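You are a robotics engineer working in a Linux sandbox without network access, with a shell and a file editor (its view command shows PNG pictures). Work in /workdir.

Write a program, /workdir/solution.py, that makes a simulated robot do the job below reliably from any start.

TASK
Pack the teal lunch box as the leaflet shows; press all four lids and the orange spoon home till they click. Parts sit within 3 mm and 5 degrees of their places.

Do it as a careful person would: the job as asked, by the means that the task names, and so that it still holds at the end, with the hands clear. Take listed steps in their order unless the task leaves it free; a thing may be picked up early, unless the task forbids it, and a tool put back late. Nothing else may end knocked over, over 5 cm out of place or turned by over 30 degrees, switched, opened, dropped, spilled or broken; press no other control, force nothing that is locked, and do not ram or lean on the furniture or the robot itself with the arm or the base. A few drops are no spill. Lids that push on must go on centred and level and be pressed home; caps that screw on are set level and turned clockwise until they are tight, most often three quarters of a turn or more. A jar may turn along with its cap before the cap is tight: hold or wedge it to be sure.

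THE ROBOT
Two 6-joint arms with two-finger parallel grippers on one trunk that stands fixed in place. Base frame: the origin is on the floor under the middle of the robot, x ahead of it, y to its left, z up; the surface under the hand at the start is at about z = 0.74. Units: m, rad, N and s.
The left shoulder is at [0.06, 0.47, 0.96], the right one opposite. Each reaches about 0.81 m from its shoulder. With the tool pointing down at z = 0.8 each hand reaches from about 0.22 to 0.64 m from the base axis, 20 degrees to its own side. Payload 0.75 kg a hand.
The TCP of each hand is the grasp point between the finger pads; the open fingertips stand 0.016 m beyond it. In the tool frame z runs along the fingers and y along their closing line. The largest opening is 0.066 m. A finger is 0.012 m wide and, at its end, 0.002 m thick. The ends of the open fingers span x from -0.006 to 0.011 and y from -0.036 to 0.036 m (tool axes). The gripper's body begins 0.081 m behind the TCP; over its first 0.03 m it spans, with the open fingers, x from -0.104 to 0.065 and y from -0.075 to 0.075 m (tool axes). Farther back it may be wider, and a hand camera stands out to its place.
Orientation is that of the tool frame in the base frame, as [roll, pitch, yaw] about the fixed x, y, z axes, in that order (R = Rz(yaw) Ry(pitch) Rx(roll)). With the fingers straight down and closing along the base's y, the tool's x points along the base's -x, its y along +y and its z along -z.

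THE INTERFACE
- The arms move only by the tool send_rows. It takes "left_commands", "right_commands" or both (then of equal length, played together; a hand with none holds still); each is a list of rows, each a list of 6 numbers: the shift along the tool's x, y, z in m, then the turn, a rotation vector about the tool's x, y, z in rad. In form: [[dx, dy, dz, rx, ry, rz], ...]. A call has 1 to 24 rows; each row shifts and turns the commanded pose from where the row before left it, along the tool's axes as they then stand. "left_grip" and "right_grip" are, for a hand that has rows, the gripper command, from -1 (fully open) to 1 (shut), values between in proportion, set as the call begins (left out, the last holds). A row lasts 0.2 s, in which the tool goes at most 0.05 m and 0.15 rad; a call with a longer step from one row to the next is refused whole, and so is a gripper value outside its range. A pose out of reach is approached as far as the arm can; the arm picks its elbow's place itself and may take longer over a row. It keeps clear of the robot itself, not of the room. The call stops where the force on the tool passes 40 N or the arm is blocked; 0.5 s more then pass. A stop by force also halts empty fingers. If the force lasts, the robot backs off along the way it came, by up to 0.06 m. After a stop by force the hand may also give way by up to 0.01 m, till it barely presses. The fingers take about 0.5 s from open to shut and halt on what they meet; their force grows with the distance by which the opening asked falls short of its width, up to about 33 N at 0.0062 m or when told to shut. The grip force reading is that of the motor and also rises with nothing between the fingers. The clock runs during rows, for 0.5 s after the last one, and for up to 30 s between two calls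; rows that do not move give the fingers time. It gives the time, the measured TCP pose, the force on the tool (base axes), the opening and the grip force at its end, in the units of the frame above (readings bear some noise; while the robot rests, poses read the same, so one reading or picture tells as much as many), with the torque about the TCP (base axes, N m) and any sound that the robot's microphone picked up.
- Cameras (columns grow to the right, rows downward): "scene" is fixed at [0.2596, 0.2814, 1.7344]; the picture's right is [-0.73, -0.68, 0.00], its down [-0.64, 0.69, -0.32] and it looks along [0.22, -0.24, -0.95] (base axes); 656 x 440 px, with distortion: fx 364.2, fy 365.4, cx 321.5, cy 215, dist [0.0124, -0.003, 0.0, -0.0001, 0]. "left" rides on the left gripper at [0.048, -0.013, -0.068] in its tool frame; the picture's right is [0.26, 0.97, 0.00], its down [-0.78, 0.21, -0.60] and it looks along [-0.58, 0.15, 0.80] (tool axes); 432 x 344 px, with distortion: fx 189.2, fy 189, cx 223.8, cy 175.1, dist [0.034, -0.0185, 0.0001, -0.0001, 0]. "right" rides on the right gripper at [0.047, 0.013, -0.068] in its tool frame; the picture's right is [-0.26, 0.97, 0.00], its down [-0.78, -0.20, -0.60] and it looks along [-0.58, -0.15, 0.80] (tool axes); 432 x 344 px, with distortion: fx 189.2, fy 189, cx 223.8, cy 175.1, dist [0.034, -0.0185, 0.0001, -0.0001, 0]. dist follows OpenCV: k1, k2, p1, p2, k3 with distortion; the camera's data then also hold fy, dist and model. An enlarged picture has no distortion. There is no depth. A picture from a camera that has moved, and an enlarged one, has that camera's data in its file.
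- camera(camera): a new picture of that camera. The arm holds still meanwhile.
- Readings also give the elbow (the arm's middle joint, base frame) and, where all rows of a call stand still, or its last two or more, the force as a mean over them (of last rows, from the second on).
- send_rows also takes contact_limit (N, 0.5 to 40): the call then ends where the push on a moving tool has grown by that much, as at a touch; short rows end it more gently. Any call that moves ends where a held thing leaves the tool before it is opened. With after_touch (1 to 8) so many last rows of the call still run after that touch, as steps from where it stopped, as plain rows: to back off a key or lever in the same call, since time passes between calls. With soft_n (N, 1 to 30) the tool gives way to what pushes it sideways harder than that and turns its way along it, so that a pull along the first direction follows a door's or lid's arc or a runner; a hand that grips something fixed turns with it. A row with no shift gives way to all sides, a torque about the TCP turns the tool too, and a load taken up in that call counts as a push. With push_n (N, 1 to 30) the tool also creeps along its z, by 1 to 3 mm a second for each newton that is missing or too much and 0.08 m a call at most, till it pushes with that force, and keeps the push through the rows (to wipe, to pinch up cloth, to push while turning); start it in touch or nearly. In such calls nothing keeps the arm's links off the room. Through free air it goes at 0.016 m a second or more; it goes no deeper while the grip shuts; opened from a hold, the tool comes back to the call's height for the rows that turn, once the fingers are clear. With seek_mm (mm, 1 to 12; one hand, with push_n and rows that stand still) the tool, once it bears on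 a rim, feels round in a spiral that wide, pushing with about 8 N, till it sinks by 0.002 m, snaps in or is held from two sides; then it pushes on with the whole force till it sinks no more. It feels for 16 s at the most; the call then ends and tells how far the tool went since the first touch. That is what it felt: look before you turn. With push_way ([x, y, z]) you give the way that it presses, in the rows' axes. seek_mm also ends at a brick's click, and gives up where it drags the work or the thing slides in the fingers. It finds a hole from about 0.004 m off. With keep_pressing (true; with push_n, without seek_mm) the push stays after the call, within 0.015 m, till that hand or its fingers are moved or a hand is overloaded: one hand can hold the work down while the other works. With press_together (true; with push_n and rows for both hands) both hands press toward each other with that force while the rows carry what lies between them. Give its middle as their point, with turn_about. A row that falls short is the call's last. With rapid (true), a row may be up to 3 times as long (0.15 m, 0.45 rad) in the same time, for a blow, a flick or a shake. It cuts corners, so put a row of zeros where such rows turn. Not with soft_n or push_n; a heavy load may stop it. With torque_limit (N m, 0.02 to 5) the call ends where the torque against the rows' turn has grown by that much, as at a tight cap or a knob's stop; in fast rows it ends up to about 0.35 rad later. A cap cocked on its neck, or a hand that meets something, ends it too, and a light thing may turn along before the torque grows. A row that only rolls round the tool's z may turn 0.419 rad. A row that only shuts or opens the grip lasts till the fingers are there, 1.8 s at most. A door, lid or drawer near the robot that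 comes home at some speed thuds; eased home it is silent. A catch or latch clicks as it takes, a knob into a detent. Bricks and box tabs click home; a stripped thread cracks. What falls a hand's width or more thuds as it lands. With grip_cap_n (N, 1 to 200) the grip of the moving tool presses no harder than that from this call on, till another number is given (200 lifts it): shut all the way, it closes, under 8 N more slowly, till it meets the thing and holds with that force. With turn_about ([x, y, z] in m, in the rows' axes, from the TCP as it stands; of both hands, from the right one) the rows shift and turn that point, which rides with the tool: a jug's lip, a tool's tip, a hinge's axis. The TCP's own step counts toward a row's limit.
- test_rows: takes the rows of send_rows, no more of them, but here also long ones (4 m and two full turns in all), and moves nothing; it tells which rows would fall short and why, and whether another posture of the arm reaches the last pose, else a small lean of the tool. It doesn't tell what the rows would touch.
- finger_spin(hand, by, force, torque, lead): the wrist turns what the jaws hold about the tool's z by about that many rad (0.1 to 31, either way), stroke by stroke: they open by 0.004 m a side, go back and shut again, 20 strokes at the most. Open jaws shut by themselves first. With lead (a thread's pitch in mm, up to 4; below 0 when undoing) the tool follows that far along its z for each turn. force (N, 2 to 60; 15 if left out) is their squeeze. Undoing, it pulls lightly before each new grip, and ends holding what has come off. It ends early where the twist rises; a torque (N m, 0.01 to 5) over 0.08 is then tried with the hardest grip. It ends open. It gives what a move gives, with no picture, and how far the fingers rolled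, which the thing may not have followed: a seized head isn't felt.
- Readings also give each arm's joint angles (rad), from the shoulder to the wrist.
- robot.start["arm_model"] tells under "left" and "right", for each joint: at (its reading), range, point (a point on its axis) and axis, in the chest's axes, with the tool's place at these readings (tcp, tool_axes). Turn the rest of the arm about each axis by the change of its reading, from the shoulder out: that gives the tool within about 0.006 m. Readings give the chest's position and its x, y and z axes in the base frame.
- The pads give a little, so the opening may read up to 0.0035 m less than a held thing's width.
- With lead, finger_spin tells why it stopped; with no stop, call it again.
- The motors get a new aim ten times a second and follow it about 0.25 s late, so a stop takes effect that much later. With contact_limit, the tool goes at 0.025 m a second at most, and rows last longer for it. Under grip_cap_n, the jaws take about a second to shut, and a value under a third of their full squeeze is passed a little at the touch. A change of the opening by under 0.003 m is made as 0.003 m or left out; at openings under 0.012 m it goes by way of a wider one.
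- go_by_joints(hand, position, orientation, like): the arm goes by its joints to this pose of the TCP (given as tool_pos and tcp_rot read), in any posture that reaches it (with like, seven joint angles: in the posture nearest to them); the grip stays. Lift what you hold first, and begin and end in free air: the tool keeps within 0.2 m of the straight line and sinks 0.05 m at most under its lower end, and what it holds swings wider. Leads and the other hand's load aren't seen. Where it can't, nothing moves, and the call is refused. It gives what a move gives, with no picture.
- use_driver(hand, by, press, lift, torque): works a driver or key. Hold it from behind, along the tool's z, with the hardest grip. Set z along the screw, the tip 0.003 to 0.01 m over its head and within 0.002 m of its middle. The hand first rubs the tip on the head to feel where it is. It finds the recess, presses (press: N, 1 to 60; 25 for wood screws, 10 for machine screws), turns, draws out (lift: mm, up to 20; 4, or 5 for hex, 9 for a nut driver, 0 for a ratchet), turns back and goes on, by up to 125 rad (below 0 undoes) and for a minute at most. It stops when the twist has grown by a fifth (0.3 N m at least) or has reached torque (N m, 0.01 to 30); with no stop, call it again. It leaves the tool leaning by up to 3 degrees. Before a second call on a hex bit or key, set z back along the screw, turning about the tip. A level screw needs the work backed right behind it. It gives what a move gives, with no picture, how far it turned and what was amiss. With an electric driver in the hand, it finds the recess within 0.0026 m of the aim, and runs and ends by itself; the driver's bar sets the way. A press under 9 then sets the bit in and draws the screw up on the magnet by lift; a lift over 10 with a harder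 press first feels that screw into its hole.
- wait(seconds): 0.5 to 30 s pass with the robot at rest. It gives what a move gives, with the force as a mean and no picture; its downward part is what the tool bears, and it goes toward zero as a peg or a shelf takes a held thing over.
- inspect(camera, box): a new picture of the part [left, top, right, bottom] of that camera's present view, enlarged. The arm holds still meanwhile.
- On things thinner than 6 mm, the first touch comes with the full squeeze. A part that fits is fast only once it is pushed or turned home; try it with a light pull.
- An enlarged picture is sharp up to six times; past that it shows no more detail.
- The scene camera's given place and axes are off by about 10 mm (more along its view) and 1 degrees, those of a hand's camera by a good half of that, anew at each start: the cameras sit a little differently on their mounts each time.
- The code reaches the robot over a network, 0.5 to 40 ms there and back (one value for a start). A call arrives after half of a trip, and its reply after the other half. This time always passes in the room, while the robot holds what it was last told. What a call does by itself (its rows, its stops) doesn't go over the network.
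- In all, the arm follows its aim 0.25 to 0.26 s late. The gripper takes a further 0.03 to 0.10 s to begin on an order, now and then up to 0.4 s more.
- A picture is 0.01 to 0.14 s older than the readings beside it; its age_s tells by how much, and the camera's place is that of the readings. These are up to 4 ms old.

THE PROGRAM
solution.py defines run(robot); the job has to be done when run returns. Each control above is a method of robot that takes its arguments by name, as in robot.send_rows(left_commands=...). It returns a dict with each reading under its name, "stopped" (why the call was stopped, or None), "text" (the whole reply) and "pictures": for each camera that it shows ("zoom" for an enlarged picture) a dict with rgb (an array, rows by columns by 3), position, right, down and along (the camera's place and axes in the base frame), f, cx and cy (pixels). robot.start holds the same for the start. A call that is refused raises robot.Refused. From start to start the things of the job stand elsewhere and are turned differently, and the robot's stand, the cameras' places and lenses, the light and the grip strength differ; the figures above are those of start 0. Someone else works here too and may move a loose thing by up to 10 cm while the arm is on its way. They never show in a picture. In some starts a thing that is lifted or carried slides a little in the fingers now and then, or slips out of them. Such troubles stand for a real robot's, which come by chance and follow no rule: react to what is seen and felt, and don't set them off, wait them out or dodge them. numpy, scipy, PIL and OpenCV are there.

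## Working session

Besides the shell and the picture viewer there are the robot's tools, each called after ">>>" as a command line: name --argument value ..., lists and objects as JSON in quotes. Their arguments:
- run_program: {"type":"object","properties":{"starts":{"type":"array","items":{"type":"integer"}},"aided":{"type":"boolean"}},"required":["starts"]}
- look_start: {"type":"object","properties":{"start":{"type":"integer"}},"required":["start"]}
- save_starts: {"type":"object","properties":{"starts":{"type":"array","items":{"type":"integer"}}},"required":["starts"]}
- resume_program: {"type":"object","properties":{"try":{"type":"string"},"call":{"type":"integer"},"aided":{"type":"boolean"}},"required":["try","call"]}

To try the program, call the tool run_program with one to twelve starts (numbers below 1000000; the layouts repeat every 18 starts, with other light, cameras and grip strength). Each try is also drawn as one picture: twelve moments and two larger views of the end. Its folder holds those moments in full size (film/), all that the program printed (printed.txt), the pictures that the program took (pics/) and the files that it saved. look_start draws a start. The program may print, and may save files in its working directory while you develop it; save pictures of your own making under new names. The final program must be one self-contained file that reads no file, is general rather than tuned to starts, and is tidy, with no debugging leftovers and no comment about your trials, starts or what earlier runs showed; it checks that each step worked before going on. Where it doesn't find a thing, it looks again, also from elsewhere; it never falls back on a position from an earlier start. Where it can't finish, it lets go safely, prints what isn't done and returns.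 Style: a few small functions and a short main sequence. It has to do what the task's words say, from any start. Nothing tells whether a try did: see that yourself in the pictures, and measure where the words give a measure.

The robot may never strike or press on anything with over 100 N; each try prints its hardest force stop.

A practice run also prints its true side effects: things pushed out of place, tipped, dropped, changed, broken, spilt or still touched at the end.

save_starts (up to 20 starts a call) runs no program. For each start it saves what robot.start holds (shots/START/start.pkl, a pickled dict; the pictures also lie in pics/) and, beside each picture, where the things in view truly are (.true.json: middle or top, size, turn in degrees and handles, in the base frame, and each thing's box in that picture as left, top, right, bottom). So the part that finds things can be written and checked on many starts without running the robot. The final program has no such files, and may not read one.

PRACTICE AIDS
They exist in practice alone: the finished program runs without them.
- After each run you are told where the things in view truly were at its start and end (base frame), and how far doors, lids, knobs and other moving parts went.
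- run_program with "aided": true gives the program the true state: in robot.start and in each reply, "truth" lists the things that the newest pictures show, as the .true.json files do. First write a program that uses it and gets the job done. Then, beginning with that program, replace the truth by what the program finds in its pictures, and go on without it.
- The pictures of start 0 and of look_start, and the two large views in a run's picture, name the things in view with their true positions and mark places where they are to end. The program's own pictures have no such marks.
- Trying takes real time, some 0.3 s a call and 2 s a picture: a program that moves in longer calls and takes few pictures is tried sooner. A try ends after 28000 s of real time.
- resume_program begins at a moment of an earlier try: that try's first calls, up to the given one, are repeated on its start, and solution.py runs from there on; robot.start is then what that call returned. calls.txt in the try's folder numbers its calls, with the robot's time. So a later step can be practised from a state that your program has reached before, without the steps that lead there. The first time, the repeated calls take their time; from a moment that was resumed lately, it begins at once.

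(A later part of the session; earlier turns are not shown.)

>>> run_program --starts '[15,2,10,12,3,7,4,5]' --aided true

```text
start 15: the program ran to its end; ended at 183 s after 123 calls; force stops 0; side effects: lunch spoon is still touched; picture: runs/015_start15/film.png
truly, at the start (base frame, m): teal lunch box middle [0.492, -0.014, 0.769], turned 169.0 degrees; long divider middle [0.511, -0.294, 0.767], turned -96.0 degrees; short divider middle [0.574, -0.241, 0.767], turned -96.0 degrees; short divider middle [0.561, -0.36, 0.767], turned -96.0 degrees; green guacamole pot middle [0.563, 0.171, 0.764], turned 2.0 degrees; red salsa pot middle [0.57, 0.328, 0.764], turned 169.0 degrees; yellow queso pot middle [0.56, 0.247, 0.764], turned 2.0 degrees; foil burrito middle [0.381, 0.265, 0.762], turned 145.0 degrees; foil burrito middle [0.279, 0.266, 0.762], turned 85.0 degrees; blue ice pack middle [0.307, 0.17, 0.766], turned 2.0 degrees; mandarin middle [0.394, 0.173, 0.762], turned 2.0 degrees; green pot lid middle [0.476, 0.244, 0.749], turned 2.0 degrees; red pot lid middle [0.479, 0.168, 0.749], turned 2.0 degrees; yellow pot lid middle [0.473, 0.32, 0.749], turned 2.0 degrees; lunch box lid middle [0.349, -0.277, 0.757], turned -96.0 degrees; orange spoon middle [0.467, -0.29, 0.749], turned -96.0 degrees
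truly, at the end (base frame, m): teal lunch box middle [0.415, -0.064, 0.769], turned 174.0 degrees; long divider middle [0.51, -0.294, 0.767], turned -96.0 degrees; short divider middle [0.571, -0.241, 0.767], turned -96.0 degrees; short divider middle [0.558, -0.36, 0.767], turned -96.0 degrees; green guacamole pot middle [0.563, 0.171, 0.764], turned 2.0 degrees; red salsa pot middle [0.57, 0.328, 0.764], turned 169.0 degrees; yellow queso pot middle [0.56, 0.247, 0.764], turned 2.0 degrees; foil burrito middle [0.381, 0.265, 0.762], turned 145.0 degrees; foil burrito middle [0.279, 0.266, 0.762], turned 85.0 degrees; blue ice pack middle [0.307, 0.17, 0.766], turned 2.0 degrees; mandarin middle [0.394, 0.173, 0.762], turned 2.0 degrees; green pot lid middle [0.476, 0.244, 0.749], turned 2.0 degrees; red pot lid middle [0.479, 0.168, 0.749], turned 2.0 degrees; yellow pot lid middle [0.473, 0.32, 0.749], turned 2.0 degrees; lunch box lid middle [0.415, -0.064, 0.806], turned 174.0 degrees; orange spoon middle [0.402, -0.018, 0.873], turned 173.0 degrees

start 2: the program ran to its end; ended at 420 s after 287 calls; force stops 0; side effects: lunch lid is still touched; picture: runs/015_start2/film.png
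truly, at the start (base frame, m): teal lunch box middle [0.473, 0.042, 0.769], turned -84.0 degrees; long divider middle [0.509, -0.248, 0.767], turned -93.0 degrees; short divider middle [0.569, -0.191, 0.767], turned -93.0 degrees; short divider middle [0.563, -0.311, 0.767], turned -93.0 degrees; green guacamole pot middle [0.57, 0.234, 0.764], turned 0.0 degrees; red salsa pot middle [0.57, 0.386, 0.764], turned 0.0 degrees; yellow queso pot middle [0.57, 0.31, 0.764], turned 0.0 degrees; foil burrito middle [0.4, 0.355, 0.762], turned -90.0 degrees; foil burrito middle [0.325, 0.355, 0.762], turned -90.0 degrees; blue ice pack middle [0.315, 0.242, 0.766], turned 0.0 degrees; mandarin middle [0.402, 0.242, 0.762], turned 0.0 degrees; green pot lid middle [0.486, 0.31, 0.749], turned 0.0 degrees; red pot lid middle [0.486, 0.234, 0.749], turned 0.0 degrees; yellow pot lid middle [0.486, 0.386, 0.749], turned 0.0 degrees; lunch box lid middle [0.346, -0.24, 0.757], turned -93.0 degrees; orange spoon middle [0.472, -0.203, 0.749], turned -98.0 degrees
truly, at the end (base frame, m): teal lunch box middle [0.356, 0.024, 0.769], turned -88.0 degrees; long divider middle [0.509, -0.248, 0.767], turned -93.0 degrees; short divider middle [0.569, -0.191, 0.767], turned -93.0 degrees; short divider middle [0.563, -0.311, 0.767], turned -93.0 degrees; green guacamole pot middle [0.57, 0.234, 0.764], turned 0.0 degrees; red salsa pot middle [0.57, 0.386, 0.764], turned 0.0 degrees; yellow queso pot middle [0.57, 0.31, 0.764], turned 0.0 degrees; foil burrito middle [0.4, 0.355, 0.762], turned -90.0 degrees; foil burrito middle [0.325, 0.355, 0.762], turned -90.0 degrees; blue ice pack middle [0.315, 0.242, 0.766], turned 0.0 degrees; mandarin middle [0.402, 0.242, 0.762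], turned 0.0 degrees; green pot lid middle [0.486, 0.31, 0.749], turned 0.0 degrees; red pot lid middle [0.486, 0.234, 0.749], turned 0.0 degrees; yellow pot lid middle [0.486, 0.386, 0.749], turned 0.0 degrees; lunch box lid middle [0.348, -0.232, 0.788], turned -93.0 degrees; orange spoon middle [0.472, -0.203, 0.749], turned -98.0 degrees

start 10: the program ran to its end; ended at 202 s after 121 calls; force stops 0; side effects: lunch lid is still touched; picture: runs/015_start10/film.png
truly, at the start (base frame, m): teal lunch box middle [0.506, -0.013, 0.769], turned 177.0 degrees; long divider middle [0.507, -0.282, 0.767], turned -94.0 degrees; short divider middle [0.568, -0.226, 0.767], turned -94.0 degrees; short divider middle [0.56, -0.345, 0.767], turned -94.0 degrees; green guacamole pot middle [0.57, 0.175, 0.764], turned 4.0 degrees; red salsa pot middle [0.558, 0.327, 0.764], turned 4.0 degrees; yellow queso pot middle [0.564, 0.251, 0.764], turned 4.0 degrees; foil burrito middle [0.391, 0.283, 0.762], turned -86.0 degrees; foil burrito middle [0.316, 0.277, 0.762], turned -86.0 degrees; blue ice pack middle [0.303, 0.173, 0.766], turned -43.0 degrees; mandarin middle [0.402, 0.17, 0.762], turned 4.0 degrees; green pot lid middle [0.48, 0.245, 0.749], turned 4.0 degrees; red pot lid middle [0.486, 0.169, 0.749], turned 4.0 degrees; yellow pot lid middle [0.474, 0.32, 0.749], turned 4.0 degrees; lunch box lid middle [0.345, -0.272, 0.757], turned -94.0 degrees; orange spoon middle [0.463, -0.28, 0.749], turned -94.0 degrees
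truly, at the end (base frame, m): teal lunch box middle [0.506, -0.013, 0.769], turned 177.0 degrees; long divider middle [0.507, -0.282, 0.767], turned -94.0 degrees; short divider middle [0.568, -0.226, 0.767], turned -94.0 degrees; short divider middle [0.56, -0.345, 0.767], turned -94.0 degrees; green guacamole pot middle [0.57, 0.175, 0.764], turned 4.0 degrees; red salsa pot middle [0.558, 0.327, 0.764], turned 4.0 degrees; yellow queso pot middle [0.564, 0.251, 0.764], turned 4.0 degrees; foil burrito middle [0.391, 0.283, 0.762], turned -86.0 degrees; foil burrito middle [0.316, 0.277, 0.762], turned -86.0 degrees; blue ice pack middle [0.303, 0.173, 0.766], turned -43.0 degrees; mandarin middle [0.402, 0.17, 0.762], turned 4.0 degrees; green pot lid middle [0.48, 0.245, 0.749], turned 4.0 degrees; red pot lid middle [0.486, 0.169, 0.749], turned 4.0 degrees; yellow pot lid middle [0.474, 0.32, 0.749], turned 4.0 degrees; lunch box lid middle [0.506, -0.017, 0.826], turned 177.0 degrees; orange spoon middle [0.463, -0.28, 0.749], turned -94.0 degrees

start 12: the program ran to its end; ended at 421 s after 313 calls; force stops 0; side effects: none; picture: runs/015_start12/film.png
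truly, at the start (base frame, m): teal lunch box middle [0.475, 0.045, 0.769], turned -90.0 degrees; long divider middle [0.502, -0.233, 0.767], turned -87.0 degrees; short divider middle [0.555, -0.17, 0.767], turned -87.0 degrees; short divider middle [0.562, -0.289, 0.767], turned -87.0 degrees; green guacamole pot middle [0.576, 0.226, 0.764], turned 0.0 degrees; red salsa pot middle [0.577, 0.378, 0.764], turned 0.0 degrees; yellow queso pot middle [0.576, 0.302, 0.764], turned 0.0 degrees; foil burrito middle [0.424, 0.341, 0.762], turned -83.0 degrees; foil burrito middle [0.312, 0.321, 0.762], turned 120.0 degrees; blue ice pack middle [0.321, 0.236, 0.766], turned 0.0 degrees; mandarin middle [0.408, 0.235, 0.762], turned 0.0 degrees; green pot lid middle [0.492, 0.303, 0.749], turned 0.0 degrees; red pot lid middle [0.492, 0.227, 0.749], turned 0.0 degrees; yellow pot lid middle [0.493, 0.379, 0.749], turned 0.0 degrees; lunch box lid middle [0.339, -0.243, 0.757], turned -87.0 degrees; orange spoon middle [0.458, -0.236, 0.749], turned -87.0 degrees
truly, at the end (base frame, m): teal lunch box middle [0.348, 0.032, 0.769], turned -90.0 degrees; long divider middle [0.502, -0.233, 0.767], turned -87.0 degrees; short divider middle [0.555, -0.17, 0.767], turned -87.0 degrees; short divider middle [0.562, -0.289, 0.767], turned -87.0 degrees; green guacamole pot middle [0.394, 0.102, 0.764], turned 59.0 degrees; red salsa pot middle [0.577, 0.378, 0.764], turned 0.0 degrees; yellow queso pot middle [0.576, 0.302, 0.764], turned 0.0 degrees; foil burrito middle [0.425, 0.341, 0.762], turned -83.0 degrees; foil burrito middle [0.313, 0.321, 0.762], turned 120.0 degrees; blue ice pack middle [0.321, 0.236, 0.766], turned 0.0 degrees; mandarin middle [0.408,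 0.235, 0.762], turned 0.0 degrees; green pot lid middle [0.394, 0.102, 0.782], turned 2.0 degrees; red pot lid middle [0.492, 0.227, 0.749], turned 0.0 degrees; yellow pot lid middle [0.493, 0.379, 0.749], turned 0.0 degrees; lunch box lid middle [0.353, 0.032, 0.809], turned -90.0 degrees; orange spoon middle [0.458, -0.236, 0.749], turned -87.0 degrees

start 3: the program ran to its end; ended at 321 s after 216 calls; force stops 0; side effects: none; picture: runs/015_start3/film.png
truly, at the start (base frame, m): teal lunch box middle [0.532, 0.136, 0.769], turned -93.0 degrees; long divider middle [0.571, -0.142, 0.767], turned -87.0 degrees; short divider middle [0.625, -0.079, 0.767], turned -87.0 degrees; short divider middle [0.63, -0.199, 0.767], turned -87.0 degrees; green guacamole pot middle [0.624, 0.324, 0.764], turned -1.0 degrees; red salsa pot middle [0.626, 0.476, 0.764], turned -1.0 degrees; yellow queso pot middle [0.625, 0.4, 0.764], turned -1.0 degrees; foil burrito middle [0.455, 0.447, 0.762], turned -91.0 degrees; foil burrito middle [0.38, 0.448, 0.762], turned -91.0 degrees; blue ice pack middle [0.36, 0.32, 0.766], turned -150.0 degrees; mandarin middle [0.456, 0.334, 0.762], turned -1.0 degrees; green pot lid middle [0.541, 0.401, 0.749], turned -1.0 degrees; red pot lid middle [0.54, 0.325, 0.749], turned -1.0 degrees; yellow pot lid middle [0.542, 0.477, 0.749], turned -1.0 degrees; lunch box lid middle [0.408, -0.15, 0.757], turned -87.0 degrees; orange spoon middle [0.527, -0.144, 0.749], turned -87.0 degrees
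truly, at the end (base frame, m): teal lunch box middle [0.42, 0.112, 0.769], turned -84.0 degrees; long divider middle [0.431, 0.113, 0.767], turned -84.0 degrees; short divider middle [0.63, -0.199, 0.767], turned -87.0 degrees; green guacamole pot middle [0.624, 0.324, 0.764], turned -1.0 degrees; red salsa pot middle [0.626, 0.476, 0.764], turned -1.0 degrees; yellow queso pot middle [0.625, 0.4, 0.764], turned -1.0 degrees; foil burrito middle [0.455, 0.447, 0.762], turned -91.0 degrees; foil burrito middle [0.38, 0.448, 0.762], turned -91.0 degrees; blue ice pack middle [0.36, 0.32, 0.766], turned -150.0 degrees; mandarin middle [0.456, 0.334, 0.762], turned -1.0 degrees; green pot lid middle [0.541, 0.401, 0.749], turned -1.0 degrees; red pot lid middle [0.54, 0.325, 0.749], turned -1.0 degrees; yellow pot lid middle [0.542, 0.477, 0.749], turned -1.0 degrees; lunch box lid middle [0.408, -0.15, 0.757], turned -87.0 degrees; grey drying tray middle [0.493, -0.146, 0.749], turned -87.0 degrees; bamboo tray middle [0.495, 0.401, 0.745], turned -91.0 degrees

start 7: the program ran to its end; ended at 61 s after 27 calls; force stops 0; side effects: none; picture: runs/015_start7/film.png
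truly, at the start (base frame, m): teal lunch box middle [0.47, -0.015, 0.769], turned 19.0 degrees; long divider middle [0.524, -0.283, 0.767], turned -87.0 degrees; short divider middle [0.578, -0.221, 0.767], turned -87.0 degrees; short divider middle [0.583, -0.341, 0.767], turned -87.0 degrees; green guacamole pot middle [0.573, 0.176, 0.764], turned 5.0 degrees; red salsa pot middle [0.561, 0.328, 0.764], turned 5.0 degrees; yellow queso pot middle [0.567, 0.252, 0.764], turned 5.0 degrees; foil burrito middle [0.394, 0.283, 0.762], turned -85.0 degrees; foil burrito middle [0.319, 0.277, 0.762], turned -85.0 degrees; blue ice pack middle [0.308, 0.171, 0.766], turned -32.0 degrees; mandarin middle [0.405, 0.171, 0.762], turned 5.0 degrees; green pot lid middle [0.484, 0.245, 0.749], turned 5.0 degrees; red pot lid middle [0.49, 0.17, 0.749], turned 5.0 degrees; yellow pot lid middle [0.478, 0.321, 0.749], turned 5.0 degrees; lunch box lid middle [0.361, -0.291, 0.757], turned -87.0 degrees; orange spoon middle [0.48, -0.285, 0.749], turned -87.0 degrees
truly, at the end (base frame, m): teal lunch box middle [0.47, -0.015, 0.769], turned 19.0 degrees; long divider middle [0.524, -0.283, 0.767], turned -87.0 degrees; short divider middle [0.578, -0.221, 0.767], turned -87.0 degrees; short divider middle [0.583, -0.341, 0.767], turned -87.0 degrees; green guacamole pot middle [0.573, 0.176, 0.764], turned 5.0 degrees; red salsa pot middle [0.561, 0.328, 0.764], turned 5.0 degrees; yellow queso pot middle [0.567, 0.252, 0.764], turned 5.0 degrees; foil burrito middle [0.394, 0.283, 0.762], turned -85.0 degrees; foil burrito middle [0.319, 0.277, 0.762], turned -85.0 degrees; blue ice pack middle [0.308, 0.171, 0.766], turned -32.0 degrees; mandarin middle [0.405,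 0.171, 0.762], turned 5.0 degrees; green pot lid middle [0.484, 0.245, 0.749], turned 5.0 degrees; red pot lid middle [0.49, 0.17, 0.749], turned 5.0 degrees; yellow pot lid middle [0.478, 0.321, 0.749], turned 5.0 degrees; lunch box lid middle [0.361, -0.291, 0.757], turned -87.0 degrees; orange spoon middle [0.48, -0.285, 0.749], turned -87.0 degrees

start 4: the program ran to its end; ended at 364 s after 247 calls; force stops 0; side effects: none; picture: runs/015_start4/film.png
truly, at the start (base frame, m): teal lunch box middle [0.501, 0.148, 0.769], turned -34.0 degrees; long divider middle [0.498, -0.137, 0.767], turned -89.0 degrees; short divider middle [0.553, -0.076, 0.767], turned -89.0 degrees; short divider middle [0.556, -0.196, 0.767], turned -89.0 degrees; green guacamole pot middle [0.587, 0.34, 0.764], turned -4.0 degrees; red salsa pot middle [0.588, 0.488, 0.764], turned 21.0 degrees; yellow queso pot middle [0.57, 0.41, 0.764], turned 0.0 degrees; foil burrito middle [0.4, 0.455, 0.762], turned -90.0 degrees; foil burrito middle [0.325, 0.455, 0.762], turned -90.0 degrees; blue ice pack middle [0.315, 0.342, 0.766], turned 0.0 degrees; mandarin middle [0.402, 0.342, 0.762], turned 0.0 degrees; green pot lid middle [0.486, 0.41, 0.749], turned 0.0 degrees; red pot lid middle [0.486, 0.334, 0.749], turned 0.0 degrees; yellow pot lid middle [0.486, 0.486, 0.749], turned 0.0 degrees; lunch box lid middle [0.335, -0.141, 0.757], turned -89.0 degrees; orange spoon middle [0.454, -0.139, 0.749], turned -89.0 degrees
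truly, at the end (base frame, m): teal lunch box middle [0.506, 0.151, 0.769], turned -32.0 degrees; long divider middle [0.498, -0.137, 0.767], turned -89.0 degrees; short divider middle [0.553, -0.076, 0.767], turned -89.0 degrees; short divider middle [0.556, -0.196, 0.767], turned -89.0 degrees; green guacamole pot middle [0.47, 0.225, 0.764], turned 97.0 degrees; red salsa pot middle [0.588, 0.488, 0.764], turned 21.0 degrees; yellow queso pot middle [0.59, 0.152, 0.764], turned 12.0 degrees; foil burrito middle [0.399, 0.455, 0.762], turned -90.0 degrees; foil burrito middle [0.324, 0.455, 0.762], turned -90.0 degrees; blue ice pack middle [0.315, 0.342, 0.766], turned 0.0 degrees; mandarin middle [0.402, 0.342, 0.762], turned 0.0 degrees; green pot lid middle [0.47, 0.225, 0.782], turned 41.0 degrees; red pot lid middle [0.486, 0.334, 0.749], turned 0.0 degrees; yellow pot lid middle [0.59, 0.152, 0.782], turned -1.0 degrees; lunch box lid middle [0.335, -0.141, 0.757], turned -89.0 degrees; grey drying tray middle [0.42, -0.139, 0.749], turned -89.0 degrees

start 5: the program ran to its end; ended at 295 s after 195 calls; force stops 0; side effects: none; picture: runs/015_start5/film.png
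truly, at the start (base frame, m): teal lunch box middle [0.522, 0.01, 0.769], turned -91.0 degrees; long divider middle [0.56, -0.289, 0.767], turned -86.0 degrees; short divider middle [0.613, -0.225, 0.767], turned -86.0 degrees; short divider middle [0.62, -0.345, 0.767], turned -86.0 degrees; green guacamole pot middle [0.62, 0.184, 0.764], turned 0.0 degrees; red salsa pot middle [0.62, 0.336, 0.764], turned 0.0 degrees; yellow queso pot middle [0.62, 0.26, 0.764], turned 0.0 degrees; foil burrito middle [0.45, 0.305, 0.762], turned -90.0 degrees; foil burrito middle [0.388, 0.301, 0.762], turned -74.0 degrees; blue ice pack middle [0.384, 0.194, 0.766], turned 118.0 degrees; mandarin middle [0.452, 0.192, 0.762], turned 0.0 degrees; green pot lid middle [0.536, 0.26, 0.749], turned 0.0 degrees; red pot lid middle [0.536, 0.184, 0.749], turned 0.0 degrees; yellow pot lid middle [0.536, 0.336, 0.749], turned 0.0 degrees; lunch box lid middle [0.397, -0.299, 0.757], turned -86.0 degrees; orange spoon middle [0.516, -0.292, 0.749], turned -86.0 degrees
truly, at the end (base frame, m): teal lunch box middle [0.405, -0.009, 0.769], turned -91.0 degrees; long divider middle [0.416, -0.009, 0.767], turned -91.0 degrees; short divider middle [0.613, -0.225, 0.767], turned -86.0 degrees; short divider middle [0.62, -0.345, 0.767], turned -86.0 degrees; green guacamole pot middle [0.62, 0.184, 0.764], turned 0.0 degrees; red salsa pot middle [0.62, 0.336, 0.764], turned 0.0 degrees; yellow queso pot middle [0.62, 0.26, 0.764], turned 0.0 degrees; foil burrito middle [0.451, 0.305, 0.762], turned -89.0 degrees; foil burrito middle [0.413, 0.194, 0.764], turned -79.0 degrees; blue ice pack middle [0.378, 0.19, 0.766], turned 109.0 degrees; mandarin middle [0.457, 0.19, 0.762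], turned 5.0 degrees; green pot lid middle [0.536, 0.26, 0.749], turned 0.0 degrees; red pot lid middle [0.536, 0.184, 0.749], turned 0.0 degrees; yellow pot lid middle [0.536, 0.336, 0.749], turned 0.0 degrees; lunch box lid middle [0.397, -0.299, 0.757], turned -86.0 degrees; orange spoon middle [0.516, -0.292, 0.749], turned -86.0 degrees
```

```bash
cd /workdir; ls; wc -l src/*.py; cat lg; cat dev/e10.py; cat dev/rec.py
```

```text
__pycache__
dev
lg
mk
p
pics
runs
shots
show
solution.py
src
start0
  115 src/10_basics.py
  179 src/20_shapes.py
  274 src/30_vision.py
  299 src/40_arm.py
  173 src/50_bench.py
  148 src/60_plan.py
  272 src/70_work.py
   59 src/80_jobs.py
 1519 total
#!/usr/bin/env python3
# lg RUN [from to] [-v]: compact log
import sys,re
a=[x for x in sys.argv[1:] if x[0]!='-']; v='-v' in sys.argv; q='-q' in sys.argv
lo,hi=(int(a[1]),int(a[2])) if len(a)>2 else (16,10**9)
cur=''; out=[]; n=0
def rnd(t): return re.sub(r'\s+',' ',re.sub(r'-?\d+\.\d*',lambda m:('%.1f'%float(m.group())).replace('-0.0','0').replace('.0','') if ':' not in t[max(0,m.start()-1):m.start()] else m.group()[1:],t)).replace('[ ','[').replace(' ]',']')
for l in open(f'/workdir/runs/{a[0]}/log.txt'):
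    m=re.match(r'\[(\d+) (\d+) \d+\] (.*)',l)
    if not m:
        if lo<=n<=hi: print(l.rstrip()[:200])
        continue
    n,t=int(m.group(1)),m.group(3).strip()
    w=t.split()
    if 'stops so far' in t and 'stopped' not in t and 'heard' not in t: continue
    if w[0] in('fetch','deliver','tamp'): cur=''.join(x[:3] for x in w[1:])
    if not lo<=n<=hi or (w[0] in('choose_grip','choose_seat','choose_stand','seek') and '->' not in t): continue
    if q and w[0] in('look','in','swoop','grip','choose_seat','deliver','seek'): continue
    if w[0]=='swoop':
        if not v: continue
    if w[0]=='grip' and not v and w[2]!='0.0': continue
    if w[0]=='look': t=' '.join(x for x in w if ':' not in x or x.startswith(('teal',cur or 'teal')))
    if w[0]=='in' and not v: t=t[t.index('in box'):]; t='   '+re.sub(r'true \[.*?\] yaw \S+ ','',t)
    print(n,rnd(t)[:260])
SUBSETS = {15: (13, 14), 2: (13, 14), 10: (13, 14), 12: (3, 6, 13, 14), 3: (0, 1, 2), 7: (0, 1, 2), 4: (3, 5, 6, 8), 5: (0, 9, 10)}
def main(R):
    start = int(os.getcwd().split('start')[-1])
    b = Bench(R); jobs = list_jobs(b); R.limit = 420 if start in SUBSETS else 1500
    survey(b, jobs)
    for t in b.things()[:-4]:
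        c = [x for x in R.start.get('truth', []) if x['name'] == t.name]
    say('survey', *[f'{short(t.name)} {versus(b, t, b.box).split("map-true")[-1]}' for t in b.things()[1:4]])
    jobs = [jobs[k] for k in SUBSETS.get(start, range(15))]
    if jobs[0].thing.name != 'long divider': stand_box(b, jobs)
        R.tag = job.thing.name
        pack(b, job, jobs[k + 1:])
    for h in b.hands: watch(b, h)


import pickle, time, os, traceback
np.set_printoptions(precision=2, suppress=True, linewidth=220)
LOG = open('log.txt', 'w'); U = spread(1, 1, 1, 1, 1, 1); TAP = None; T0 = time.time()
import builtins
def say(*a): builtins.print(f'[{len(TAP.log)} {TAP.time:.0f} {time.time() - T0:.0f}]', *a, file=LOG, flush=True)
class Tap:
    """records every call"""
    def __init__(s, robot):
        s.r = robot; s.start = robot.start; s.Refused = robot.Refused; s.log = [('start', {}, dict(robot.start), None)]; s.tag = None; s.truth = {}; s.time = 0; s.limit = 1500; s.seen = {}; s.see(robot.start)
    def see(s, r):
        if r.get('truth'): s.truth = r['truth']; s.seen.update({x['name']: [x] for x in s.truth})
    def __getattr__(s, name):
        def f(**kw):
            if s.time > s.limit: raise TimeoutError
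            r = getattr(s.r, name)(**kw); s.log.append((name, kw, r, s.tag)); s.see(r); s.time = r.get('time', s.time)
            odd = {k: v for k, v in r.items() if v is not None and not k.startswith(('left', 'right', 'chest')) and 'times;' not in k and 'allow a turn' not in k and 'so far' not in k and k not in ('text', 'truth', 'pictures', 'time')}
            if odd or any(w in r.get('text', '') for w in ('click', 'thud', 'sound', 'heard')): say('   !!', odd, [l for l in r['text'].split('\n') if any(w in l for w in ('click', 'thud', 'sound', 'heard'))])
            return r
        return f
    def save(s): pickle.dump(s.log, open('log.pkl', 'wb'))
def overlay(P, bodies, scene, k=2, reach=2, gamma=0.75):
    im = (255 * (np.clip(P.rgb, 0, 255) / 255) ** gamma).astype(np.uint8)
    im = cv2.resize(im, None, fx=k, fy=k, interpolation=cv2.INTER_CUBIC)
    for l in trace(P, bodies, scene, fine=True):
        e, c = find_edges(P, l, reach); j = (np.abs(e) + 99 * (c == 0)).argmin(1); m, c = e[np.arange(len(j)), j], c[np.arange(len(j)), j]; px = P.project(apply(l.body.pose, l.points))[0]
        for u, mm, cc in zip(px, m, c):
            col = (0, 255, 0) if cc > 0 and abs(mm) < 0.6 else (255, 255, 0) if cc > 0 and abs(mm) < 1.3 else (255, 0, 0) if cc > 0 else (255, 0, 255)
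            cv2.circle(im, tuple(np.round(((u + .5) * k - .5) * 8).astype(int)), 9, col, -1, cv2.LINE_AA, 3)
    return im
def short(n): return ''.join(w[:3] for w in n.split())
def state(b):
    fr = b.kit + [f for h in b.hands for f in (h.tool, h.camera)]
    return dict(frames=[(f.local.copy(), fr.index(f.parent) if f.parent else None, f.found) for f in fr], names=[t.name for t in b.kit],
                hands=[dict(bias=h.bias.copy(), memories=h.memories[-1:], doubt=h.doubt, q=h.q.copy(), width=h.width, load=b.kit.index(h.load) if h.load else None, lead=h.lead.copy(), command=h.command.copy(), mount_known=h.mount_known) for h in b.hands])
STATES = []
def versus(b, thing, host):
    """map and truth: thing in the host's frame"""
    def true(t):
        c = [x for x in TAP.truth if x['name'] == t.name] or getattr(TAP, 'seen', {}).get(t.name) if t is host else [x for x in TAP.truth if x['name'] == t.name]
        if not c: return None
        x = min(c, key=lambda x: norm(t.pose[:2, 3] - x['centre'][:2])); return flat(*x['centre'], x['yaw'] * DEG)
    a, h = true(thing), true(host)
    if a is None or h is None: return ''
    m = inv(h) @ a
    c = lambda t: pose((t.points.min(0) + t.points.max(0)) / 2); e = inv(host.pose @ c(host)) @ thing.pose @ c(thing)
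    return f'true {m[:3, 3] / MM} yaw {yaw_of(m) / DEG:.0f} tilt {[x.get("tilt") for x in TAP.truth if x["name"] == thing.name]} map-true {(e - m)[:3, 3] / MM}'
def spy():
    g = globals(); adjust = Bench.adjust
    def adjust2(b, pictures, focus=None, loose=()):
        before = {h: h.tool.local for h in pictures}; n = len(TAP.log); STATES.append((n, TAP.tag, [h.side for h in pictures], focus and b.kit.index(focus), {b.kit.index(k): v for k, v in dict(loose).items()}, state(b)))
        M = adjust(b, pictures, focus, loose)
        say('  look', *[f'{h.side[0]} {offset(before[h], h.tool.local) / U}' for h in pictures], ' '.join(f'{short(t.name)}:{m.share:.2f}/{m.count}' for t, m in M.items() if m.count > 9))
        for h, P in pictures.items():
            cv2.imwrite(f'v{n:04d}{h.side[0]}.jpg', overlay(P, b.things() + h.fingers, b.scene())[..., ::-1])
            if h.load: say('    in hand', h.load.local[:3, 3] / MM, Rotation.from_matrix(h.load.local[:3, :3]).as_euler('xyz') / DEG, ' in box', offset(np.eye(4), inv(b.box.pose) @ h.load.pose) / U, versus(b, h.load, b.box))
        return M
    Bench.adjust = adjust2
    swoop = Arm.swoop
    def swoop2(h, top, goal, spot):
        swoop(h, top, goal, spot); say('  swoop', offset(goal @ pose(spot), h.read @ pose(spot)) / U, 'dq', (h.q - h.solve(goal)) * 1000)
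    Arm.swoop = swoop2
    lower = Hand.lower
    def lower2(h, spot, *goals):
        ok = lower(h, spot, *goals); say('  lower', ok, offset(goals[-1] @ pose(spot), h.tool.pose @ pose(spot)) / U); return ok
    Hand.lower = lower2
    press = Arm.press
    def press2(h, *a, **k):
        r = h.read; n = len(TAP.log); ok = press(h, *a, **k); say('  press', offset(r, h.read) / U, ' '.join('%.1f:%.0f%s' % ((x[2][h.side + '_tool_pos'][2] - r[2, 3]) / MM, x[2][h.side + '_force'][2], '*' * bool(x[2].get('heard'))) for x in TAP.log[n:])); return ok
    Arm.press = press2
    creep = Hand.creep
    def creep2(h, goal, spot, play):
        n = len(TAP.log); creep(h, goal, spot, play)
        if len(TAP.log) > n: say('  creep', len(TAP.log) - n, (apply(h.tool.pose, spot) - apply(goal, spot)) / MM)
    Hand.creep = creep2
    slid = Bench.has_slid
    def slid2(b, h, P):
        l = h.load.local; r = slid(b, h, P)
        if r: say('SLID', offset(l, h.load.local) / U)
        return r
    Bench.has_slid = slid2
    g['print'] = lambda *a: say('TROUBLE', *a)
    cs = g['check_seat']
    def cs2(b, job):
        try: cs(b, job)
        finally: say('END', job.thing.name, np.array(job.misfit()) / U[[0, 0, 3]], 'clicked' * job.clicked, versus(b, job.thing, b.box))
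    g['check_seat'] = cs2
    grip = Hand.grip
    def grip2(h, w, *a):
        grip(h, w, *a); say(f'  grip {h.side[0]} {w / MM:.1f} -> {h.width / MM:.1f}', TAP.log[-1][2][h.side + '_grip_force'])
    Hand.grip = grip2
    def traced(name, show):
        f = g[name]
        def f2(*a, **k):
            say(name, *[x.thing.name if isinstance(x, Job) else getattr(x, 'name', getattr(x, 'side', '')) for x in a[1:]]); t = time.process_time()
            r = f(*a, **k)
            if show: say(' ', name, '->', show(r, *a), f'cpu {time.process_time() - t:.1f}')
            return r
        g[name] = f2
    def eul(m): return f'{apply(m, TIP) / MM} {Rotation.from_matrix(m[:3, :3] @ about_y(np.pi)).as_euler("yxz") / DEG}'
    for name, show in dict(seek=lambda r, *a: r, find_again=None, tamp=None, put_back=None, fetch=None, deliver=None, choose_grip=lambda r, *a: eul(r), choose_seat=lambda r, *a: (round(yaw_of(r[0]) / DEG), round(r[1] / MM, 1)),
                           choose_stand=lambda r, b, *a: (b.box.pose[:2, 3] / MM, round(yaw_of(b.box.pose) / DEG), r and (r[0].side, eul(r[1]), r[2][:2, 3] / MM, round(yaw_of(r[2]) / DEG)))).items():
        if name in g: traced(name, show)
def run(robot):
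    global TAP
    TAP = Tap(robot); spy()
    try: main(TAP)
    except Exception: say(traceback.format_exc())
    finally: TAP.save(); pickle.dump(STATES, open('states.pkl', 'wb')); say('cpu', time.process_time())
```

```bash
cd /workdir; cat src/10_basics.py src/20_shapes.py
```

```text
"""Packs the teal lunch box as its leaflet shows.

The hand cameras fit the outlines of known shapes to their pictures. This keeps one map of all things and tells where
each hand truly is in it. One hand fetches a part and puts it in while the other one watches.
"""
from collections import namedtuple
from dataclasses import dataclass, replace
from itertools import combinations, product

import cv2
import numpy as np
from scipy.spatial import ConvexHull
from scipy.spatial.transform import Rotation

MM = 0.001
DEG = np.pi / 180
TABLE = 0.74
inv = np.linalg.inv
norm = np.linalg.norm


class Trouble(Exception):
    """A step did not work."""


# ---------------------------------------------------------------- poses

def turn(vector):
    return cv2.Rodrigues(np.array(vector, float))[0]


def about_x(angle):
    return turn((angle, 0, 0))


def about_y(angle):
    return turn((0, angle, 0))


def about_z(angle):
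    return turn((0, 0, angle))


def pose(position=(0, 0, 0), rotation=np.eye(3)):
    matrix = np.eye(4)
    matrix[:3, :3], matrix[:3, 3] = rotation, position
    return matrix


def flat(x, y, z, yaw=0.0):
    return pose((x, y, z), about_z(yaw))


def raised(matrix, height):
    return pose((0, 0, height)) @ matrix


def at(x=0, y=0, z=0, yaw=0, tilt=0):
    """A pose given in mm and degrees."""
    return pose(np.array([x, y, z]) * MM, about_z(yaw * DEG) @ about_y(tilt * DEG))


def yaw_of(matrix):
    return np.arctan2(matrix[1, 0] - matrix[0, 1], matrix[0, 0] + matrix[1, 1])


def wrap(angle, period=2 * np.pi):
    return (angle + period / 2) % period - period / 2


def apply(matrix, points):
    return np.asarray(points) @ matrix[:3, :3].T + matrix[:3, 3]


def apply_each(matrices, points):
    return points @ matrices[..., :3, :3].swapaxes(-1, -2) + matrices[..., None, :3, 3]


def offset(a, b):
    """Shift and turn, in the outer axes, that lead from pose a to pose b."""
    return np.concatenate([b[:3, 3] - a[:3, 3], Rotation.from_matrix(b[:3, :3] @ a[:3, :3].T).as_rotvec()])


def moved(a, step):
    return pose(a[:3, 3] + step[:3], turn(step[3:]) @ a[:3, :3])


def spread(*values):
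    """Three lengths in mm and three angles in degrees, in m and rad."""
    return np.array(values, float) * np.repeat([MM, DEG], 3)


def grid(reaches, steps):
    """Points about the origin, so far along each axis and so far apart."""
    axes = [np.arange(-(reach // step), reach // step + 1) * step for reach, step in np.broadcast(reaches, steps)]
    return np.stack(np.meshgrid(*axes), -1).reshape(-1, len(axes))


class Frame:
    """A pose, in the room or in a parent frame."""

    found = True

    def __init__(self, local, parent=None):
        self.local, self.parent = local, parent

    @property
    def pose(self):
        return self.local if self.parent is None else self.parent.pose @ self.local

    def chain(self):
        return [self] + (self.parent.chain() if self.parent else [])

    def attach(self, parent):
        self.local, self.parent = (inv(parent.pose) @ self.pose if parent else self.pose), parent


# ---------------------------------------------------------------- shapes, in mm from the middle of a thing's foot

class Piece:
    """A convex solid. If it has a colour, its outline is looked for, from the height floor up.

    Within its halo, the edges of other things can't be told from its own.
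    """

    def __init__(self, points, colour=None, solid=True, floor=-np.inf, halo=0):
        self.points, self.colour, self.floor, self.halo = np.vstack(points) * MM, colour, floor * MM, halo * MM
        self.middle = (self.points.min(0) + self.points.max(0)) / 2
        self.radius = norm(self.points - self.middle, axis=1).max()
        self.planes = np.unique(ConvexHull(self.points).equations.round(7), axis=0) if solid else None

    def edges(self, spacing):
        """Points along the solid's edges, and across its faces."""
        pairs = {tuple(sorted(pair)) for face in ConvexHull(self.points).simplices for pair in combinations(face, 2)}
        return np.vstack([np.linspace(a, b, int(norm(b - a) / spacing) + 2) for a, b in self.points[list(pairs)]])

    def cut(self, depths):
        """Its part in front of a plane, given how far its points lie before that."""
        front, back = depths > 0, depths <= 0
        share = (depths[front, None] / (depths[front, None] - depths[back]))[..., None]
        crossings = self.points[front, None] * (1 - share) + self.points[back] * share
        return np.vstack([self.points[front], crossings.reshape(-1, 3)])

    def corners(self, pixels):
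        return cv2.convexHull(pixels.astype(np.float32), returnPoints=False)[:, 0]

    def hides(self, eye, points, foreign):
        rays = points - eye
        hidden = norm(np.cross(rays, self.middle - eye), axis=1) < (self.radius + self.halo) * norm(rays, axis=1)
        normals = self.planes[:, :3]
        slope = rays[hidden] @ normals.T + 1e-12
        crossing = -(normals @ eye + self.planes[:, 3] + 0.3 * MM - self.halo * foreign[hidden, None]) / slope
        hidden[hidden] = np.where(slope < 0, crossing, 0).max(1) < np.where(slope > 0, crossing, 1).min(1).clip(max=1)
        return hidden


class Line(Piece):
    """A closed edge, with its colour on the left as seen from above."""

    def __init__(self, points, colour):
        super().__init__(points, colour, solid=False)

    def cut(self, depths):
        ahead, deeper = np.roll(self.points, -1, 0), np.roll(depths, -1)
        crossings = self.points + (ahead - self.points) * (depths / (depths - deeper + 1e-12))[:, None]
        return np.stack([self.points, crossings], 1)[np.c_[depths > 0, depths * deeper < 0]]

    def corners(self, pixels):
        return np.arange(len(pixels))[::-1]


class Space(Piece):
    """Room to be kept out of, which hides nothing."""

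    def hides(self, eye, points, foreign):
        return np.zeros(len(points), bool)


class Body(Frame):
    """A thing. It looks the same after a turn by period degrees; if ends is 2, only details tell one end from the other."""

    def __init__(self, name, pieces, period=360, ends=1):
        super().__init__(np.eye(4))
        self.name, self.pieces, self.period, self.ends, self.found = name, pieces, period * DEG, ends, False
        self.symmetries = np.array([at(yaw=yaw) for yaw in range(0, 360, period)])
        self.points = np.vstack([piece.points for piece in pieces])
        self.radius = norm(self.points[:, :2], axis=1).max()
        self.middle = np.array([0, 0, self.points[:, 2].max() / 2])


def circle(radius, z, x=0, y=0):
    angles = np.arange(48) * np.pi / 24
    return np.c_[x + radius * np.cos(angles), y + radius * np.sin(angles), np.full(48, z)]


def rounded(length, width, radius, z):
    angles = (np.arange(4)[:, None] + np.linspace(0, 1, 4)).ravel() * np.pi / 2
    centres = np.repeat([(1, 1), (-1, 1), (-1, -1), (1, -1)], 4, axis=0) * (length / 2 - radius, width / 2 - radius)
    return np.c_[centres + radius * np.c_[np.cos(angles), np.sin(angles)], np.full(16, z)]


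def slab(length, width, radius, *levels):
    """A rounded block; each level is a height and how far the sides stand in there."""
    return [rounded(length - 2 * inset, width - 2 * inset, max(radius - inset, 0.1), z) for z, inset in levels]


def lathe(*levels):
    return [circle(radius, z) for z, radius in levels]


def block(xs, ys, zs):
    return list(product(xs, ys, zs))


def box_shape():
    pieces = [Piece(slab(228, 158, 5.6, (1, 0), (57.8, 0.2)), "teal", solid=False, floor=15),
              Line(rounded(227.6, 157.6, 5.4, 57.8), "bright"), Line(rounded(222.4, 152.4, 2.8, 57.8)[::-1], "bright"),
              Line(rounded(227.6, 157.6, 5.4, 0.5), "any"), Piece(block((-111, 111), (-76, 76), (0, 4)))]
    for side in (1, -1):
        pieces += [Piece(block([111 * side], (-77, 77), (0, 57.8)) + block([113.8 * side], (-74, 74), (0, 57.8))),
                   Piece(block((-112, 112), [76 * side], (0, 57.8)) + block((-109, 109), [78.8 * side], (0, 57.8))),
                   Piece(block((107 * side, 111 * side), (8, 17), (4, 50))),
                   Piece(block((17.5 + 16 * side, 26.5 + 16 * side), (-76, -72), (4, 50)))]
    return pieces + [Line(circle(r, z, x, 45), "any") for x in (-70, 0, 70) for r, z in ((23.25, 4.3), (25.06, 8.1))]


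def divider_shape(length, ribs=()):
    half = length / 2
    top = [(-half, -1.5, 46), (half, -1.5, 46), (half, 1.5, 46), (-half, 1.5, 46)]
    return ([Piece(block((-half, half), (-1.5, 1.5), (0, 46)), "cream"), Line(top, "bright")]
            + [Piece(block((x - 1, x + 1), (-5.5, -1), (0, 39)), "any") for x in ribs])


def box_lid_shape():
    clips = [block((30 * end, 38 * end), (-50 + 6.3 * side, -50 + 9.3 * side), (9, 17.6)) for end in (1, -1) for side in (1, -1)]
    return [Piece(slab(232, 162, 7.7, (6, 0.5), (6.5, 0), (8.5, 0), (9, 0.5)), "teal", halo=2.5),
            Line(rounded(231.4, 161.4, 7.4, 8.5), "bright"), Piece(slab(221, 151, 3, (0, 0), (6, 0))),
            Piece(slab(89.7, 16.1, 2.5, (9, 0), (25, 0), (26.4, 0.6), (27, 2)), "cream"),
            Piece(block((-50.4, -47), (-59, -41), (9, 16.3)), "cream")] + [Piece(clip, "cream") for clip in clips]


def spoon_shape():
    bowl = np.vstack(lathe((0, 4), (1.5, 8.2), (4, 11.7), (7.5, 14.9), (9.3, 16))) * (1.36, 1, 1) + (45.3, 0, 0)
    return [Piece(block((-66.6, 25), (-5.9, 5.9), (0.2, 9.8)), "orange"), Piece(bowl, "orange")]


def pot_shape(colour):
    return [Piece(lathe((0, 21.2), (1.2, 22.4), (39.3, 25), (40, 24.4)), colour)]


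def pot_lid_shape(colour):
    return [Piece(lathe((0, 28.5), (10, 28.5), (11, 27.5)), colour)]


def burrito_shape():
    """Only the upper part of the foil looks silver; the rest mirrors what is around it."""
    def roll(height, *levels):
        half = np.vstack(lathe(*levels))[:, [2, 0, 1]] + (0, 0, height)
        return [half, half * (-1, 1, 1)]
    return [Space(roll(18, (39.5, 18.6), (49.7, 15.1), (53.3, 4)), "any"), Piece(roll(21, (43, 15), (48, 13), (50, 9)), "foil")]


def ice_shape():
    return [Piece(slab(72, 20, 3, (0, 3), (0.9, 0.9), (3, 0), (42, 0), (44.1, 0.9), (45, 3)), "blue")]


def mandarin_shape():
    return [Piece(lathe(*zip((0, 2, 6, 12, 18, 25, 31, 35, 37), (12, 18, 22.6, 24.85, 25, 24.2, 21.5, 16, 10))), "orange")]


def tray_shape(width, colour):
    return [Piece(slab(width, 344, 14, (1, 0), (9, 0)), colour, solid=False), Piece(slab(width, 344, 14, (0, 0), (4, 0)))]


def surroundings_shape(width, inward):
    """Around a tray whose y leads away from the robot: the table's edge, the leaflet behind it, and others' things beside it."""
    along = (-inward * (width / 2 + 200), inward * (width / 2 + 300))
    blocks = [block(along, (-400, -182), (0, 3)), block((along[0], -inward * (width / 2 + 40)), (-172, 210), (0, 60))]
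    return [Space(corners) for corners in blocks + [block(along, (207 + 20 * k, 400), (0, 60 + 60 * k)) for k in range(4)]]


def finger_section(side, behind):
    """The corners of a finger so far behind its tip, in the tool's axes and with the fingers shut."""
    return block((-1.04 - 0.34 * behind, 8.6 + 0.206 * behind),
                 (side * (0.1 + 0.088 * behind), side * (1.6 + 0.43 * behind)), [16 - behind])


def finger_shape(side):
    return [Piece(finger_section(side, 0) + finger_section(side, 34), "dark"),
            Piece(block((-15, 18), (side * 1, side * 19), [-16]) + block((-33, 30), (side * 2, side * 28), (-34, -66)))]


def palm_shape():
    return [Piece(block((-104, 65), (-75, 75), (-130, -81))), Piece(block((-45, 45), (-45, 45), (-260, -130)))]
```

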